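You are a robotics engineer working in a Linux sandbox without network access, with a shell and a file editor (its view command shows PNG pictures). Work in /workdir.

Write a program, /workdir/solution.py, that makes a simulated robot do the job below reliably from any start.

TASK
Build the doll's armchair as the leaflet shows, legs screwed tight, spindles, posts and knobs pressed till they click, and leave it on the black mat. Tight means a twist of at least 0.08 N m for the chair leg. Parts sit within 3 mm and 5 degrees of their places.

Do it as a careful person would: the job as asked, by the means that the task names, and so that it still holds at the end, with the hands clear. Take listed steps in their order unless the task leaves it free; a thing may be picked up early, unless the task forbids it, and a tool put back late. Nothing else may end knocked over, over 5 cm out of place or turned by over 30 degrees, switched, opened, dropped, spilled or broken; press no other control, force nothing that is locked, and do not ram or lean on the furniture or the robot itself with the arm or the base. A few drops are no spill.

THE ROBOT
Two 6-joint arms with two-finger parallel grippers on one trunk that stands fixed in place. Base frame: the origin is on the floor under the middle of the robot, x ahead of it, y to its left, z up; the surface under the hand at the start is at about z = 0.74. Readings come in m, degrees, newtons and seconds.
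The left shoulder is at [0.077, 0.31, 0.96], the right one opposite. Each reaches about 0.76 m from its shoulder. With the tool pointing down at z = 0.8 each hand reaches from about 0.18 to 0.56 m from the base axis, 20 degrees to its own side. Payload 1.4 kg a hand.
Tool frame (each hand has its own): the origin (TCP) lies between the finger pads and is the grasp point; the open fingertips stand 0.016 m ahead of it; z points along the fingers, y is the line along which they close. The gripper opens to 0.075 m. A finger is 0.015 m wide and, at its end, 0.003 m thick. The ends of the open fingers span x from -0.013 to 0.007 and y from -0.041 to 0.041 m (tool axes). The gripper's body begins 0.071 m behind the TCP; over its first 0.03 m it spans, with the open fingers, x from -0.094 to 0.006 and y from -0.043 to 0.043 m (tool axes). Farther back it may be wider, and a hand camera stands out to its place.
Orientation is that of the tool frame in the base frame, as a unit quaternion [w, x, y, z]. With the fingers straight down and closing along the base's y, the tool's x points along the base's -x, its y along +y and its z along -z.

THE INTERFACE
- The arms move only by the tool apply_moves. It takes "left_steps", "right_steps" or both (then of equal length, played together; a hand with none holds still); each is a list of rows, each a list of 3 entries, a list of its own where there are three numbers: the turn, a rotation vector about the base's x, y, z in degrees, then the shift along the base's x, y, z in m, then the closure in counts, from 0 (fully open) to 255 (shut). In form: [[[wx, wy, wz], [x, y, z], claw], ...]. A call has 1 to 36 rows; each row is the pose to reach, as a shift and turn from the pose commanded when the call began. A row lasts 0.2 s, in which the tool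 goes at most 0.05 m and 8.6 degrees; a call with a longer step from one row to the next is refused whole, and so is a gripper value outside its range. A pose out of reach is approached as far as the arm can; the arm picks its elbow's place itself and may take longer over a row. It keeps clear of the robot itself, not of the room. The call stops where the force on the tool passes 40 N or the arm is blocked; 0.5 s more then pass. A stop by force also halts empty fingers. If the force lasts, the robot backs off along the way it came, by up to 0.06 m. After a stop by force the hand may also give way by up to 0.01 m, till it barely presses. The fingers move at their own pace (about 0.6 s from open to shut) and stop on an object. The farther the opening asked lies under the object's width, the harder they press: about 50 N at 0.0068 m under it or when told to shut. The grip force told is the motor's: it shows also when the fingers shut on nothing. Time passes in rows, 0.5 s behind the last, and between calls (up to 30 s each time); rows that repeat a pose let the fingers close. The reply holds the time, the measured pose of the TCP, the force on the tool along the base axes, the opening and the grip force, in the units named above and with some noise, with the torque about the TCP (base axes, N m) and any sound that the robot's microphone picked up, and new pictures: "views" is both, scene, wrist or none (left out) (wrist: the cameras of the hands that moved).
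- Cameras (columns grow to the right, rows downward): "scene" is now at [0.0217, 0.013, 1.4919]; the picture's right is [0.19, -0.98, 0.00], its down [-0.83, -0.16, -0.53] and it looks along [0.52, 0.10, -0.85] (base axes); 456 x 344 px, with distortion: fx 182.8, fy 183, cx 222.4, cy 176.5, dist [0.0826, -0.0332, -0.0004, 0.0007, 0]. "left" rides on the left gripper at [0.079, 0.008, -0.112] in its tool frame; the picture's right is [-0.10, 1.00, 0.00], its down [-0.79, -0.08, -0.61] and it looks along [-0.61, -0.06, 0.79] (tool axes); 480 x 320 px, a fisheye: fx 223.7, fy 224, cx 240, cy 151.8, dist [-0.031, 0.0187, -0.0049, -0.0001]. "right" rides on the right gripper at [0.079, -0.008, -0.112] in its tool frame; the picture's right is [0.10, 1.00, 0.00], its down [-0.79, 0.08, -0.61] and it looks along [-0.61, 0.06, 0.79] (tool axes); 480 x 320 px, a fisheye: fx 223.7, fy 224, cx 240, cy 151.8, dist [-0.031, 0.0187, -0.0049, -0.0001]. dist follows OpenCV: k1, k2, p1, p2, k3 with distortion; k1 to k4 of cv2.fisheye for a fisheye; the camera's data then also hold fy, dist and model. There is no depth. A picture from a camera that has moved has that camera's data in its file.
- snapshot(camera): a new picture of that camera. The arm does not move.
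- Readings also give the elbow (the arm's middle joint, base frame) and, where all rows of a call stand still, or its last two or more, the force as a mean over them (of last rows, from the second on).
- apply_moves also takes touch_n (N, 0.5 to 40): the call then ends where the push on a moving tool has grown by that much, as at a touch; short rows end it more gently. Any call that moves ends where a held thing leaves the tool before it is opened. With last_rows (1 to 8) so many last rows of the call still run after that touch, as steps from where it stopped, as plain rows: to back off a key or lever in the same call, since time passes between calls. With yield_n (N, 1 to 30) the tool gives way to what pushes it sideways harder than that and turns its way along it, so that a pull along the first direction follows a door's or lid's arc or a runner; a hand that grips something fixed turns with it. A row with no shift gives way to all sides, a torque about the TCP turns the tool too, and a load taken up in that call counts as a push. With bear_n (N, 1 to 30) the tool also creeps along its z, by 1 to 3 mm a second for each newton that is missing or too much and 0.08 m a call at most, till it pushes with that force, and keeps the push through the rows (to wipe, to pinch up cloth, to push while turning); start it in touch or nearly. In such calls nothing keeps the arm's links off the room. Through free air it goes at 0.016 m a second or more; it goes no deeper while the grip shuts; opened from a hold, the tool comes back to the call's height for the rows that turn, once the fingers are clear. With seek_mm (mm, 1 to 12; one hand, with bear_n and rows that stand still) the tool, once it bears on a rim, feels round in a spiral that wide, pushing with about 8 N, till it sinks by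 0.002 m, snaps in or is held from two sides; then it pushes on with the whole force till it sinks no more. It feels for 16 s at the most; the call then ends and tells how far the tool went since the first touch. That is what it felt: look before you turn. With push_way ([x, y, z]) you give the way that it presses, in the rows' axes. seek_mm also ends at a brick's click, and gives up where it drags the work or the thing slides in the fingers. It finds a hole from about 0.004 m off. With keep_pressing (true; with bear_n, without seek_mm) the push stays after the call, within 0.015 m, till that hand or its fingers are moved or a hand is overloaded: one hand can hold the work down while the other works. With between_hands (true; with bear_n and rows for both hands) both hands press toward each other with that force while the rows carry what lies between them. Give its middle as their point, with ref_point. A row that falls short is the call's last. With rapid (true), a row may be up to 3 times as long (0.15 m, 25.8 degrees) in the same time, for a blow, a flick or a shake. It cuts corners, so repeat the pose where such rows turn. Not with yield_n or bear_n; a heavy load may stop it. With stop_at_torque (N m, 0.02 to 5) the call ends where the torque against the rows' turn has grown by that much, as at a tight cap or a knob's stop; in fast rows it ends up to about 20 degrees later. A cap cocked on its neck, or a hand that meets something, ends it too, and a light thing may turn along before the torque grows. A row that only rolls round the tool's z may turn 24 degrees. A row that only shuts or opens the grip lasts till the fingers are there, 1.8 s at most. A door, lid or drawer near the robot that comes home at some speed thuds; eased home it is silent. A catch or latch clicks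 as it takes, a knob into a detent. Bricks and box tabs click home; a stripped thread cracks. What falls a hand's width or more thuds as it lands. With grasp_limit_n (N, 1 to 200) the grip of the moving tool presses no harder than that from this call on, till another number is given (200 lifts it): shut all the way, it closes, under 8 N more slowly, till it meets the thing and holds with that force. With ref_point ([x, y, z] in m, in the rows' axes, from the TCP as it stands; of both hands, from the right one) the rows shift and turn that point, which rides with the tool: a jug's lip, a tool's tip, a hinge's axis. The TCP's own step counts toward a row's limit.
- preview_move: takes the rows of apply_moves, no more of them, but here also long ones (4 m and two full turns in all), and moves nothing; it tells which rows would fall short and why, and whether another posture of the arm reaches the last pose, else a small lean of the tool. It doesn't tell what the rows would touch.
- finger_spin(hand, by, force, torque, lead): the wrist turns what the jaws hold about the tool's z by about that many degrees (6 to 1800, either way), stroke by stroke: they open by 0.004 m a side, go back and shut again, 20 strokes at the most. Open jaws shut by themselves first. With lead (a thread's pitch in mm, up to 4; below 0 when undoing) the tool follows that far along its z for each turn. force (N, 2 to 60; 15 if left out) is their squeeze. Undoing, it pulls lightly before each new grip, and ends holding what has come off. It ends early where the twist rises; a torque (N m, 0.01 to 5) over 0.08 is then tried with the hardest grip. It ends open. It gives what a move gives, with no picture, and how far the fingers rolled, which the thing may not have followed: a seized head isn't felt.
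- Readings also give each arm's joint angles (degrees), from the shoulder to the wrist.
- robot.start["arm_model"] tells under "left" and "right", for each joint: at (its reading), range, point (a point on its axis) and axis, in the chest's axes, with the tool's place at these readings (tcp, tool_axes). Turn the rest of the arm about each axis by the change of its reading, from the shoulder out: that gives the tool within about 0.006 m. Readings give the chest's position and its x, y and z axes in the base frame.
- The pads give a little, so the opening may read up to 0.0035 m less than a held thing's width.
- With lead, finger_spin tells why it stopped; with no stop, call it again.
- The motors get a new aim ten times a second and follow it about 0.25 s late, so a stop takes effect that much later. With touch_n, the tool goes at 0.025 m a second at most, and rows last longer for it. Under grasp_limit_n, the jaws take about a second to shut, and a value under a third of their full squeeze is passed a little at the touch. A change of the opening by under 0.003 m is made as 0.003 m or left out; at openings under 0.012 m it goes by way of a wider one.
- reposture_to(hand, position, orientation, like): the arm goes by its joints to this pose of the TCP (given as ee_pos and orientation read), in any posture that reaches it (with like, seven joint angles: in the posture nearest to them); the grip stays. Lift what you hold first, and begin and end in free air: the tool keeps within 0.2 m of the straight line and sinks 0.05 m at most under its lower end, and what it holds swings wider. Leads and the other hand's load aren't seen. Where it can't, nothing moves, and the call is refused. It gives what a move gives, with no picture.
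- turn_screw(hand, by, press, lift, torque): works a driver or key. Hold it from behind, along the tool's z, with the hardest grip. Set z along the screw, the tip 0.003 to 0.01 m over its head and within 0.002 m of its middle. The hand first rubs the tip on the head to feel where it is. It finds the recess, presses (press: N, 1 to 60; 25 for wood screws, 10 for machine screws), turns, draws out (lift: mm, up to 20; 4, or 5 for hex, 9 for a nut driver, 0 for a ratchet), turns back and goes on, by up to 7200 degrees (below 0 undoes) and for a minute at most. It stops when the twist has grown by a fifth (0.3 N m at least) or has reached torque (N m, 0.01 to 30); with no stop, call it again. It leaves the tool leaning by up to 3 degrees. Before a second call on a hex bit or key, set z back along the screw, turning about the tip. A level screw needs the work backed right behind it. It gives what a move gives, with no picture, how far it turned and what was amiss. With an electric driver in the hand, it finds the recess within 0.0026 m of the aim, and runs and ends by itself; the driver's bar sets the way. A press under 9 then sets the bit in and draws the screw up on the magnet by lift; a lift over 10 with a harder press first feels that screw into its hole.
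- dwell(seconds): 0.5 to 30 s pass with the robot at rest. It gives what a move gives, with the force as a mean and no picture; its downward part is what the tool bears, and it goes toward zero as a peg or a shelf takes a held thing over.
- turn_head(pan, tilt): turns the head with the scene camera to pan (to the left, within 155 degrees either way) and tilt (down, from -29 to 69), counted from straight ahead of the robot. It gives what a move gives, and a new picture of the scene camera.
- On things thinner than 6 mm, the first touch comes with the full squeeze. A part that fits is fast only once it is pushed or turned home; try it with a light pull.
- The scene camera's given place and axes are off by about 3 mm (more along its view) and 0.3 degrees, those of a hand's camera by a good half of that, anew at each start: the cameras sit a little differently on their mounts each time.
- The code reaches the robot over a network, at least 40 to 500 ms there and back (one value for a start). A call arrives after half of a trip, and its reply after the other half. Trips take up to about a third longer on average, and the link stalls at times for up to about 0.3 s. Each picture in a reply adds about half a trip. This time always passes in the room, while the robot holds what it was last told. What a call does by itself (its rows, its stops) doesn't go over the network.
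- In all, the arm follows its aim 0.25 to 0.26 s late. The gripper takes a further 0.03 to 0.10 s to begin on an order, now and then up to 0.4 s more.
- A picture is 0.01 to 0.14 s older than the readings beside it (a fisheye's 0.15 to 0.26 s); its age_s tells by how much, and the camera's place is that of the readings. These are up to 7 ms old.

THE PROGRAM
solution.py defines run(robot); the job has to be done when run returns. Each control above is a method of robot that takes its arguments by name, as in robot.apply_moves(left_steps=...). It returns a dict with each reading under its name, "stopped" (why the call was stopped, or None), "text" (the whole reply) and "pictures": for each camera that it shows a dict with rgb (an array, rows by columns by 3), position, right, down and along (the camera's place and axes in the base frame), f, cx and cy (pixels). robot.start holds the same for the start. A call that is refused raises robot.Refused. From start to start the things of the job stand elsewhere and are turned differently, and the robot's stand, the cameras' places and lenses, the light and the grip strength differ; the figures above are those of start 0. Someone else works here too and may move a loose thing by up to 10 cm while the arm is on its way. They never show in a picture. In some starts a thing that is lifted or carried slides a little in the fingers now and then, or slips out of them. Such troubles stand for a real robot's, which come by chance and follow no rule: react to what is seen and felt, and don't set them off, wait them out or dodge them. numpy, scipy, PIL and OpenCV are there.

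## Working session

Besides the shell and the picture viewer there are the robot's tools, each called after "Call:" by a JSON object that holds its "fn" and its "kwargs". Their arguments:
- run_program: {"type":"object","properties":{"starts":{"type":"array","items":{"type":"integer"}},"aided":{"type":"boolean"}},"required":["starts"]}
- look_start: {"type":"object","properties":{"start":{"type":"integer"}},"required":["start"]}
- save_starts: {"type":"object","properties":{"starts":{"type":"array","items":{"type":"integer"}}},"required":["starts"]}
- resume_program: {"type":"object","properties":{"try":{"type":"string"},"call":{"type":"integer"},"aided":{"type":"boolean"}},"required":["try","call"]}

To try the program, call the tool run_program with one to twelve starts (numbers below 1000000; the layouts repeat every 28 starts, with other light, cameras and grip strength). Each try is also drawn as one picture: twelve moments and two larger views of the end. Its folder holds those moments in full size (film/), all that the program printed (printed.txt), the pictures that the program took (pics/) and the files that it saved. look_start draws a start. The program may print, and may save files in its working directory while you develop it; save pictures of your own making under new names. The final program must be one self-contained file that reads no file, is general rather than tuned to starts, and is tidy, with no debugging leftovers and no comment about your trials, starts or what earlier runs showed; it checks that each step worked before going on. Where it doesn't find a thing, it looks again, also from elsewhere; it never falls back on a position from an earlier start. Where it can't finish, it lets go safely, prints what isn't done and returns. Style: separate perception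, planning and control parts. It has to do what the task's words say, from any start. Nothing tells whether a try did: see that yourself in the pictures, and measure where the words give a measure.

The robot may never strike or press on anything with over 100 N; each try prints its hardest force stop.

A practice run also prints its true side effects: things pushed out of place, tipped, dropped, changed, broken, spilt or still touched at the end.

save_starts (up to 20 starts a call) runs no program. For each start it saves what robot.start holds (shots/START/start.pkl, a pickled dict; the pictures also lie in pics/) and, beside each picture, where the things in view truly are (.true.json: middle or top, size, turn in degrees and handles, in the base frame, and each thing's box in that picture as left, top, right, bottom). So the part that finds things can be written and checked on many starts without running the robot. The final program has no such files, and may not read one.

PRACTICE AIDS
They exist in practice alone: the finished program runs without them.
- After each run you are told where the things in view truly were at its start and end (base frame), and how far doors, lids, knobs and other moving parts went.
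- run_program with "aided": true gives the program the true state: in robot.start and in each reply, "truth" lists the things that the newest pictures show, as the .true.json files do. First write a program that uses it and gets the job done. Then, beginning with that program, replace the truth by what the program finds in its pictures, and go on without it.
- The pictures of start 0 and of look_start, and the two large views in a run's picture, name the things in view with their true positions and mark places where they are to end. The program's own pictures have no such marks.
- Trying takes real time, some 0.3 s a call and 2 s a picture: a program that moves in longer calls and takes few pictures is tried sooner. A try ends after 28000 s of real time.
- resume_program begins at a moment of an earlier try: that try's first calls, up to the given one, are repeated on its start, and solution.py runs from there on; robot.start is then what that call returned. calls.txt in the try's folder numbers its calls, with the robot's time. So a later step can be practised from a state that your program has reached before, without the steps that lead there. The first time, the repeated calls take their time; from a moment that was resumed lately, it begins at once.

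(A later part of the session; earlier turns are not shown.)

Call:
{"fn": "run_program", "kwargs": {"starts": [3,11,17]}}

```text
start 3: the program ran to its end; ended at 581 s after 369 calls; force stops 0; side effects: chair leg is still touched; picture: runs/011_start3/film.png
truly, at the start (base frame, m): black mat top [0.43, -0.012, 0.742], turned -90.0 degrees; chair seat middle [0.42, -0.006, 0.757], turned 94.0 degrees; chair arm middle [0.388, 0.298, 0.747], turned 114.0 degrees; chair arm middle [0.351, 0.179, 0.747], turned 131.0 degrees; crest rail middle [0.358, -0.37, 0.753], turned -111.0 degrees; chair leg middle [0.54, 0.327, 0.796], turned 90.0 degrees; chair leg middle [0.54, 0.271, 0.796], turned 90.0 degrees; chair leg middle [0.54, 0.215, 0.796], turned 90.0 degrees; chair leg middle [0.54, 0.159, 0.796], turned 90.0 degrees; dark back spindle middle [0.43, -0.202, 0.826], turned -90.0 degrees; dark back spindle middle [0.43, -0.247, 0.826], turned -90.0 degrees; dark back spindle middle [0.43, -0.293, 0.826], turned -90.0 degrees; tall back post middle [0.54, -0.296, 0.84], turned -90.0 degrees; tall back post middle [0.54, -0.345, 0.84], turned -90.0 degrees; short arm post middle [0.54, -0.2, 0.789], turned -90.0 degrees; short arm post middle [0.54, -0.248, 0.789], turned -90.0 degrees
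truly, at the end (base frame, m): black mat top [0.43, -0.012, 0.742], turned -90.0 degrees; chair seat middle [0.449, -0.031, 0.757], turned 63.0 degrees; chair arm middle [0.388, 0.298, 0.747], turned 114.0 degrees; chair arm middle [0.351, 0.179, 0.747], turned 131.0 degrees; crest rail middle [0.358, -0.37, 0.753], turned -111.0 degrees; chair leg middle [0.54, 0.327, 0.796], turned 90.0 degrees; chair leg middle [0.53, 0.0, 0.813], turned -12.0 degrees; chair leg middle [0.371, -0.063, 0.81], turned 92.0 degrees; chair leg middle [0.473, -0.114, 0.81], turned 4.0 degrees; dark back spindle middle [0.43, -0.202, 0.826], turned -90.0 degrees; dark back spindle middle [0.43, -0.247, 0.826], turned -90.0 degrees; dark back spindle middle [0.43, -0.293, 0.826], turned -90.0 degrees; tall back post middle [0.54, -0.296, 0.84], turned -90.0 degrees; tall back post middle [0.54, -0.345, 0.84], turned -90.0 degrees; short arm post middle [0.54, -0.2, 0.789], turned -90.0 degrees; short arm post middle [0.54, -0.248, 0.789], turned -90.0 degrees
3] look 0.83/767 0.81/805 | l  r[0.1  0.11 0.18] t[-0.1 -1.1 -0.4] | r  r[ 0.05 -0.03  0.04] t[ 0.  -0.3 -0. ] | leg 0.77 r[-0.01 -0.2   0.01] t[-0.1  0.   0.2] | seat 0.79 r[-0.03 -0.02 -0.02] t[-0.1  0.  -0.1]
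[357 554s w1130] left [ 0.5267 -0.0004  0.8234] q [-34.  52.  67.  29.  -1.   8.] lag [ 0.2  1.   0.7 -0.9 -0.5  0.5] F [ 2.1 -1.8  2. ] M [0.02 0.16 0.04] w 21.5 miss [0.9 0.  0. ] [-0.1 -0.1  0.1]
[358 555s w1133] left [ 0.5261 -0.0003  0.8222] q [-34.  52.  67.  29.  -1.   8.] lag [-0.   1.3  0.7 -1.2 -0.4  0.5] F [-1.   0.   3.3] M [0.04 0.12 0.02] w 21.5 miss [0.2 0.1 1.8] [-0.1 -0.   0.1]
[360 560s w1139] left [0.5056 0.0166 0.8645] q [-34.  43.  73.  32.  -2.   9.] lag [ 0.4 -0.8  0.5  0.2 -0.6  0.4] F [ 6.7 -4.9 -0.9] M [-0.06 -0.02  0.  ] w 41.5 miss [-1.  -0.3 -2.3] [ 0.2  0.2 -0.1]
[364 574s w1162] look 0.87/643 | l  r[-0.06  0.07  0.16] t[ 0.9  0.5 -0.3] | seat 0.83 r[-0.07  0.01 -0.04] t[-0.4 -0.6 -0.1]
[365 577s w1165] left [ 0.5258 -0.0052  0.8222] q [-39.  61.  49.  49.  27. -52.] lag [ 0.3  1.2 -1.1 -0.7 -0.3  0.7] F [-5.1  2.4 -0.2] M [0.04 0.02 0.03] w 38.5 miss [-0.4 -1.6 -0.2] [-0.4 -0.1  0.1]
[366 577s w1167] look 0.87/655 | l  r[ 0.17  0.1  -0.05] t[-0.5 -2.1 -0.6] | seat 0.83 r[-0.02  0.02  0.11] t[ 0.6 -0.3  0.3]
Traceback (most recent call last):
  File "solution.py", line 2057, in develop
    body(o)
    ~~~~^^^
  File "solution.py", line 2072, in body
    j.mount_leg(x); say('chair',tw(w.chair.T), heading(w.chair.T[:3,0])); checkpoint(j,'leg')
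    ~~~~~~~~~~~^^^
  File "solution.py", line 1991, in mount_leg
    skills.screw(leg)
    ~~~~~~~~~~~~^^^^^
  File "solution.py", line 1913, in screw
    arc(0, angle, free=False)
    ~~~^^^^^^^^^^^^^^^^^^^^^^
  File "solution.py", line 1899, in arc
    self.glide(hand, *tools(*np.linspace(start, end, int(abs(end - start) / 10) + 2)[1:]), step=0.016, **options)
    ~~~~~~~~~~^^^^^^^^^^^^^^^^^^^^^^^^^^^^^^^^^^^^^^^^^^^^^^^^^^^^^^^^^^^^^^^^^^^^^^^^^^^^^^^^^^^^^^^^^^^^^^^^^^^
  File "solution.py", line 1778, in glide
    self.unhindered(hand, self.rig.glide(hand, *poses, step=step, **options))
                          ~~~~~~~~~~~~~~^^^^^^^^^^^^^^^^^^^^^^^^^^^^^^^^^^^^
  File "solution.py", line 2067, in glide
    r=_glide(self,hand,*poses,**k); status(self,hand,poses[-1]); return r
  File "solution.py", line 1697, in glide
    raise Stuck(f"a straight move is out of the {hand.side} hand's reach")
<run_path>.Stuck: a straight move is out of the left hand's reach
[369 581s w1174] END

start 11: the program ran to its end; ended at 837 s after 436 calls; force stops 0; side effects: chair leg is still touched; picture: runs/011_start11/film.png
truly, at the start (base frame, m): black mat top [0.33, 0.088, 0.742], turned -90.0 degrees; chair seat middle [0.352, 0.095, 0.757], turned 87.0 degrees; chair arm middle [0.366, 0.305, 0.747], turned 15.0 degrees; chair arm middle [0.203, 0.473, 0.747], turned 21.0 degrees; crest rail middle [0.443, -0.331, 0.753], turned -163.0 degrees; chair leg middle [0.44, 0.427, 0.796], turned 90.0 degrees; chair leg middle [0.44, 0.371, 0.796], turned 90.0 degrees; chair leg middle [0.44, 0.315, 0.796], turned 90.0 degrees; chair leg middle [0.44, 0.259, 0.796], turned 90.0 degrees; dark back spindle middle [0.33, -0.102, 0.826], turned -90.0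 degrees; dark back spindle middle [0.33, -0.147, 0.826], turned -90.0 degrees; dark back spindle middle [0.33, -0.193, 0.826], turned -90.0 degrees; tall back post middle [0.44, -0.196, 0.84], turned -90.0 degrees; tall back post middle [0.44, -0.245, 0.84], turned -90.0 degrees; short arm post middle [0.44, -0.1, 0.789], turned -90.0 degrees; short arm post middle [0.44, -0.148, 0.789], turned -90.0 degrees
truly, at the end (base frame, m): black mat top [0.33, 0.088, 0.742], turned -90.0 degrees; chair seat middle [0.369, 0.098, 0.757], turned 65.0 degrees; chair arm middle [0.366, 0.305, 0.747], turned 15.0 degrees; chair arm middle [0.203, 0.473, 0.747], turned 21.0 degrees; crest rail middle [0.443, -0.331, 0.753], turned -163.0 degrees; chair leg middle [0.44, 0.427, 0.83], turned 90.0 degrees; chair leg middle [0.292, 0.063, 0.81], turned 95.0 degrees; chair leg middle [0.45, 0.131, 0.81], turned 110.0 degrees; chair leg middle [0.396, 0.015, 0.81], turned 95.0 degrees; dark back spindle middle [0.33, -0.102, 0.826], turned -90.0 degrees; dark back spindle middle [0.33, -0.147, 0.826], turned -90.0 degrees; dark back spindle middle [0.33, -0.193, 0.826], turned -90.0 degrees; tall back post middle [0.44, -0.196, 0.84], turned -90.0 degrees; tall back post middle [0.44, -0.245, 0.84], turned -90.0 degrees; short arm post middle [0.44, -0.1, 0.789], turned -90.0 degrees; short arm post middle [0.44, -0.148, 0.789], turned -90.0 degrees
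0. ]
[422 809s w1623] left [0.2922 0.0613 0.8212] q [-43.  32. 101.  49.  -1. -13.] lag [-1.   0.4 -0.3  0.  -0.4  2.4] F [-4.6  5.4  3.8] M [-0.19 -0.12  0.34] w 21.5 miss [0.2 0.  0.2] [0.2 0.4 2.3]
[423 809s w1625] look 0.83/821 | l  r[ 0.05 -0.05 -0.05] t[ 0.2  0.4 -0. ] | seat 0.76 r[-0.01  0.05  5.25] t[ 5.3  4.7 -0.1]
[426 816s w1635] left [0.291  0.0613 0.8886] q [-43.  27.  93.  62.  -1. -11.] lag [ 0.1 -0.5 -1.   0.7 -0.3 -0. ] F [-0.5  0.7 -2. ] M [ 0.   -0.06  0.03] w 39.5 miss [-0.2  0.6 -0.5] [-0.   0.1 -0.4]
[426 816s w1635] chair r[176.   -37.19  -0.04] t[369.3  97.6 742.8] -23.860300067512462
[426 816s w1635] CHECKPOINT leg
[429 826s w1648] look 0.91/364 | l  r[0.13 0.09 0.28] t[ 0.6 -0.2  0.2] | leg 0.79 r[-0.16  0.17 -0.  ] t[0. 0. 0.]
[430 829s w1651] left [0.4339 0.4235 0.8321] q [19. 31. 99. 36. -2. -0.] lag [ 0.2  0.5  0.8 -0.6 -0.5 -0.3] F [-0.5 -0.2  1.4] M [ 0.03  0.08 -0.03] w 42.5 miss [ 0.8 -0.5  0.3] [-0.2 -0.   0.2]
[431 829s w1653] look 0.90/392 | l  r[-0.01  0.02 -0.05] t[ 0.  -0.1  0.2] | leg 0.75 r[-0.11  0.12 -0.  ] t[-0.2  0.   0. ]
[432 832s w1656] left [0.4402 0.4252 0.8075] q [19. 35. 99. 33. -2.  0.] lag [-0.1  0.7  0.8 -1.  -0.3  0.2] F [ 0.5 -0.6  1.1] M [ 0.02  0.05 -0.03] w 42.5 miss [ 0.5 -0.6  1.8] [-0.2  0.  -0.1]
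[435 837s w1663] left [0.4399 0.4262 0.8367] q [19. 32. 96. 38. -1.  0.] lag [-0.2 -1.2 -0.3  0.4  0.3 -0. ] F [ 0.7 -0.5 -1.6] M [-0.04 -0.06  0.01] w 21.5 miss [ 0.6  0.5 -2.4] [-0.   0.3  0. ]
[436 837s w1665] look 0.81/418 | l  r[-0.02  0.1   0.01] t[-0.4  0.5 -0.9] | leg 0.50 r[-0.    0.07  0.02] t[ 0.1  0.1 -0. ]
[436 837s w1665] look 0.81/419 | l  r[-0.02  0.11  0.01] t[-0.4  0.5 -0.8] | leg 0.50 r[-0.03  0.12  0.02] t[ 0.1  0.1 -0.1]
[436 837s w1665] look 0.92/306 | l  r[-0.02  0.1   0.01] t[-0.4  0.5 -0.9]
Traceback (most recent call last):
  File "solution.py", line 2057, in develop
    body(o)
    ~~~~^^^
  File "solution.py", line 2072, in body
    j.mount_leg(x); say('chair',tw(w.chair.T), heading(w.chair.T[:3,0])); checkpoint(j,'leg')
    ~~~~~~~~~~~^^^
  File "solution.py", line 1985, in mount_leg
    move = self.bring(leg, seating)
  File "solution.py", line 1972, in bring
    self.skills.pick_up(part, move)
    ~~~~~~~~~~~~~~~~~~~^^^^^^^^^^^^
  File "solution.py", line 1845, in pick_up
    self.look([move.hand], part)
    ~~~~~~~~~^^^^^^^^^^^^^^^^^^^
  File "solution.py", line 1767, in look
    raise Lost(part)
<run_path>.Lost: the leg is not where it should be
[436 837s w1665] END

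start 17: the program ran to its end; ended at 1225 s after 605 calls; force stops 0; side effects: none; picture: runs/011_start17/film.png
truly, at the start (base frame, m): black mat top [0.48, -0.062, 0.742], turned -90.0 degrees; chair seat middle [0.481, -0.072, 0.757], turned 89.0 degrees; chair arm middle [0.306, 0.069, 0.747], turned -178.0 degrees; chair arm middle [0.478, 0.298, 0.747], turned -99.0 degrees; crest rail middle [0.299, -0.236, 0.753], turned 87.0 degrees; chair leg middle [0.59, 0.277, 0.796], turned 90.0 degrees; chair leg middle [0.59, 0.221, 0.796], turned 90.0 degrees; chair leg middle [0.59, 0.165, 0.796], turned 90.0 degrees; chair leg middle [0.59, 0.109, 0.796], turned 90.0 degrees; dark back spindle middle [0.48, -0.252, 0.826], turned -90.0 degrees; dark back spindle middle [0.48, -0.297, 0.826], turned -90.0 degrees; dark back spindle middle [0.48, -0.343, 0.826], turned -90.0 degrees; tall back post middle [0.59, -0.346, 0.84], turned -90.0 degrees; tall back post middle [0.59, -0.395, 0.84], turned -90.0 degrees; short arm post middle [0.59, -0.25, 0.789], turned -90.0 degrees; short arm post middle [0.59, -0.298, 0.789], turned -90.0 degrees
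truly, at the end (base frame, m): black mat top [0.48, -0.062, 0.742], turned -90.0 degrees; chair seat middle [0.477, -0.05, 0.757], turned 51.0 degrees; chair arm middle [0.306, 0.069, 0.747], turned -178.0 degrees; chair arm middle [0.478, 0.298, 0.747], turned -99.0 degrees; crest rail middle [0.299, -0.236, 0.753], turned 87.0 degrees; chair leg middle [0.474, 0.035, 0.81], turned 52.0 degrees; chair leg middle [0.394, -0.065, 0.81], turned 6.0 degrees; chair leg middle [0.563, -0.037, 0.81], turned 22.0 degrees; chair leg middle [0.483, -0.137, 0.81], turned -8.0 degrees; dark back spindle middle [0.48, -0.252, 0.826], turned -90.0 degrees; dark back spindle middle [0.48, -0.297, 0.826], turned -90.0 degrees; dark back spindle middle [0.48, -0.343, 0.826], turned -90.0 degrees; tall back post middle [0.59, -0.346, 0.84], turned -90.0 degrees; tall back post middle [0.59, -0.395, 0.84], turned -90.0 degrees; short arm post middle [0.59, -0.25, 0.789], turned -90.0 degrees; short arm post middle [0.59, -0.298, 0.789], turned -90.0 degrees
 ] M [0.1  0.02 0.05] w 21.4 miss [-0.1  0.2 -1.8] [ 0.3 -0.1  0. ]
[590 1203s w2227] look 0.83/494 | l  r[ 0.09 -0.03  0.  ] t[-0.1 -0.4 -0.3] | seat 0.78 r[ 0.07 -0.04 -0.2 ] t[0.1 0.  0. ]
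[591 1206s w2232] left [0.4686 0.0346 0.8182] q [-33.  56.  57.  60.  13. -59.] lag [ 0.2 -0.8  0.4 -0.7 -0.5 -0. ] F [-0.4  0.1  3.3] M [0.1  0.04 0.1 ] w 21.4 miss [ 0.5  0.1 -1.8] [ 0.  -0.1  0.1]
[592 1206s w2234] look 0.84/631 | l  r[ 0.06 -0.03 -0.02] t[ 0.3 -0.2 -0.5] | seat 0.78 r[-0.06  0.01  0.13] t[-0.1  0.2 -0. ]
[593 1208s w2238] left [0.468  0.0348 0.8184] q [-33.  55.  60.  57.  11. -47.] lag [ 0.2 -0.6  0.1 -0.5 -0.1 -0.5] F [-3.1  0.3  5. ] M [0.26 0.05 0.01] w 21.4 miss [ 0.   0.1 -1.6] [-0.2  0.  -0.3]
[594 1208s w2240] look 0.84/774 | l  r[-0.1  -0.14  0.01] t[-0.2 -0.3 -0. ] | seat 0.77 r[-0.07  0.03  0.06] t[-0.1 -0.  -0. ]
[595 1211s w2243] left [0.4685 0.0353 0.8186] q [-33.  55.  61.  54.   9. -35.] lag [ 0.1 -0.9  0.8 -1.1 -0.5  0.3] F [ 5.9 -3.9  4.7] M [ 0.04 -0.02  0.12] w 21.4 miss [ 0.5  0.1 -1.3] [0.1 0.  0.4]
[596 1211s w2244] look 0.86/937 | l  r[0.11 0.08 0.05] t[ 0.2 -0.4  0.2] | seat 0.80 r[-0.03 -0.08 -0.05] t[0.2 0.  0.1]
[597 1213s w2248] left [0.4681 0.0349 0.8183] q [-33.  54.  62.  52.   6. -24.] lag [ 0.1 -1.   0.8 -1.1 -0.4  0.8] F [ 2.9 -3.6  4.9] M [0.06 0.03 0.14] w 21.4 miss [ 0.  -0.7 -1.6] [-0.2  0.2  0.8]
[598 1213s w2250] look 0.87/1116 | l  r[-0.21 -0.01 -0.14] t[-0.4  0.4 -0.1] | seat 0.82 r[-0.03 -0.07 -0.07] t[-0.   0.1 -0.1]
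[599 1215s w2253] left [0.4686 0.0353 0.8184] q [-33.  53.  64.  50.   4. -13.] lag [-0.  -0.7  0.3 -0.6 -0.8  1.7] F [ 4.8 -3.9  5.7] M [0.14 0.04 0.37] w 21.4 miss [ 0.6 -0.6 -1.6] [-0.2 -0.2  1.9]
[600 1215s w2255] look 0.86/1232 | l  r[-0.    0.04 -0.06] t[-0.1  0.3  0. ] | seat 0.81 r[-0.05  0.    0.77] t[-0.8  0.6 -0. ]
[601 1218s w2258] left [0.4688 0.036  0.8183] q [-33.  53.  64.  49.   1.  -1.] lag [-0.  -0.8  0.3 -0.7 -0.7  1.5] F [ 2.5 -2.5  5.3] M [0.15 0.   0.38] w 21.4 miss [ 0.6 -0.3 -1.7] [-0.1 -0.   1.7]
[602 1218s w2260] look 0.87/1180 | l  r[-0.03  0.05 -0.02] t[-0.3  0.9  0. ] | seat 0.82 r[-0.03 -0.03 10.68] t[-12.7   8.2  -0. ]
[605 1224s w2268] left [0.4549 0.0461 0.8816] q [-33.  46.  62.  58.   1.   0.] lag [ 0.1 -1.2 -0.1 -0.1 -0.3 -0.4] F [-2.4  1.6 -3.4] M [ 0.   -0.05 -0.02] w 39.3 miss [-0.4  0.2 -2.8] [ 0.3  0.4 -0.3]
[605 1224s w2268] chair r[170.   -58.56  -0.36] t[474.7 -48.6 742.4] -38.01333293327645
[605 1224s w2268] CHECKPOINT leg
[605 1224s w2268] END
```

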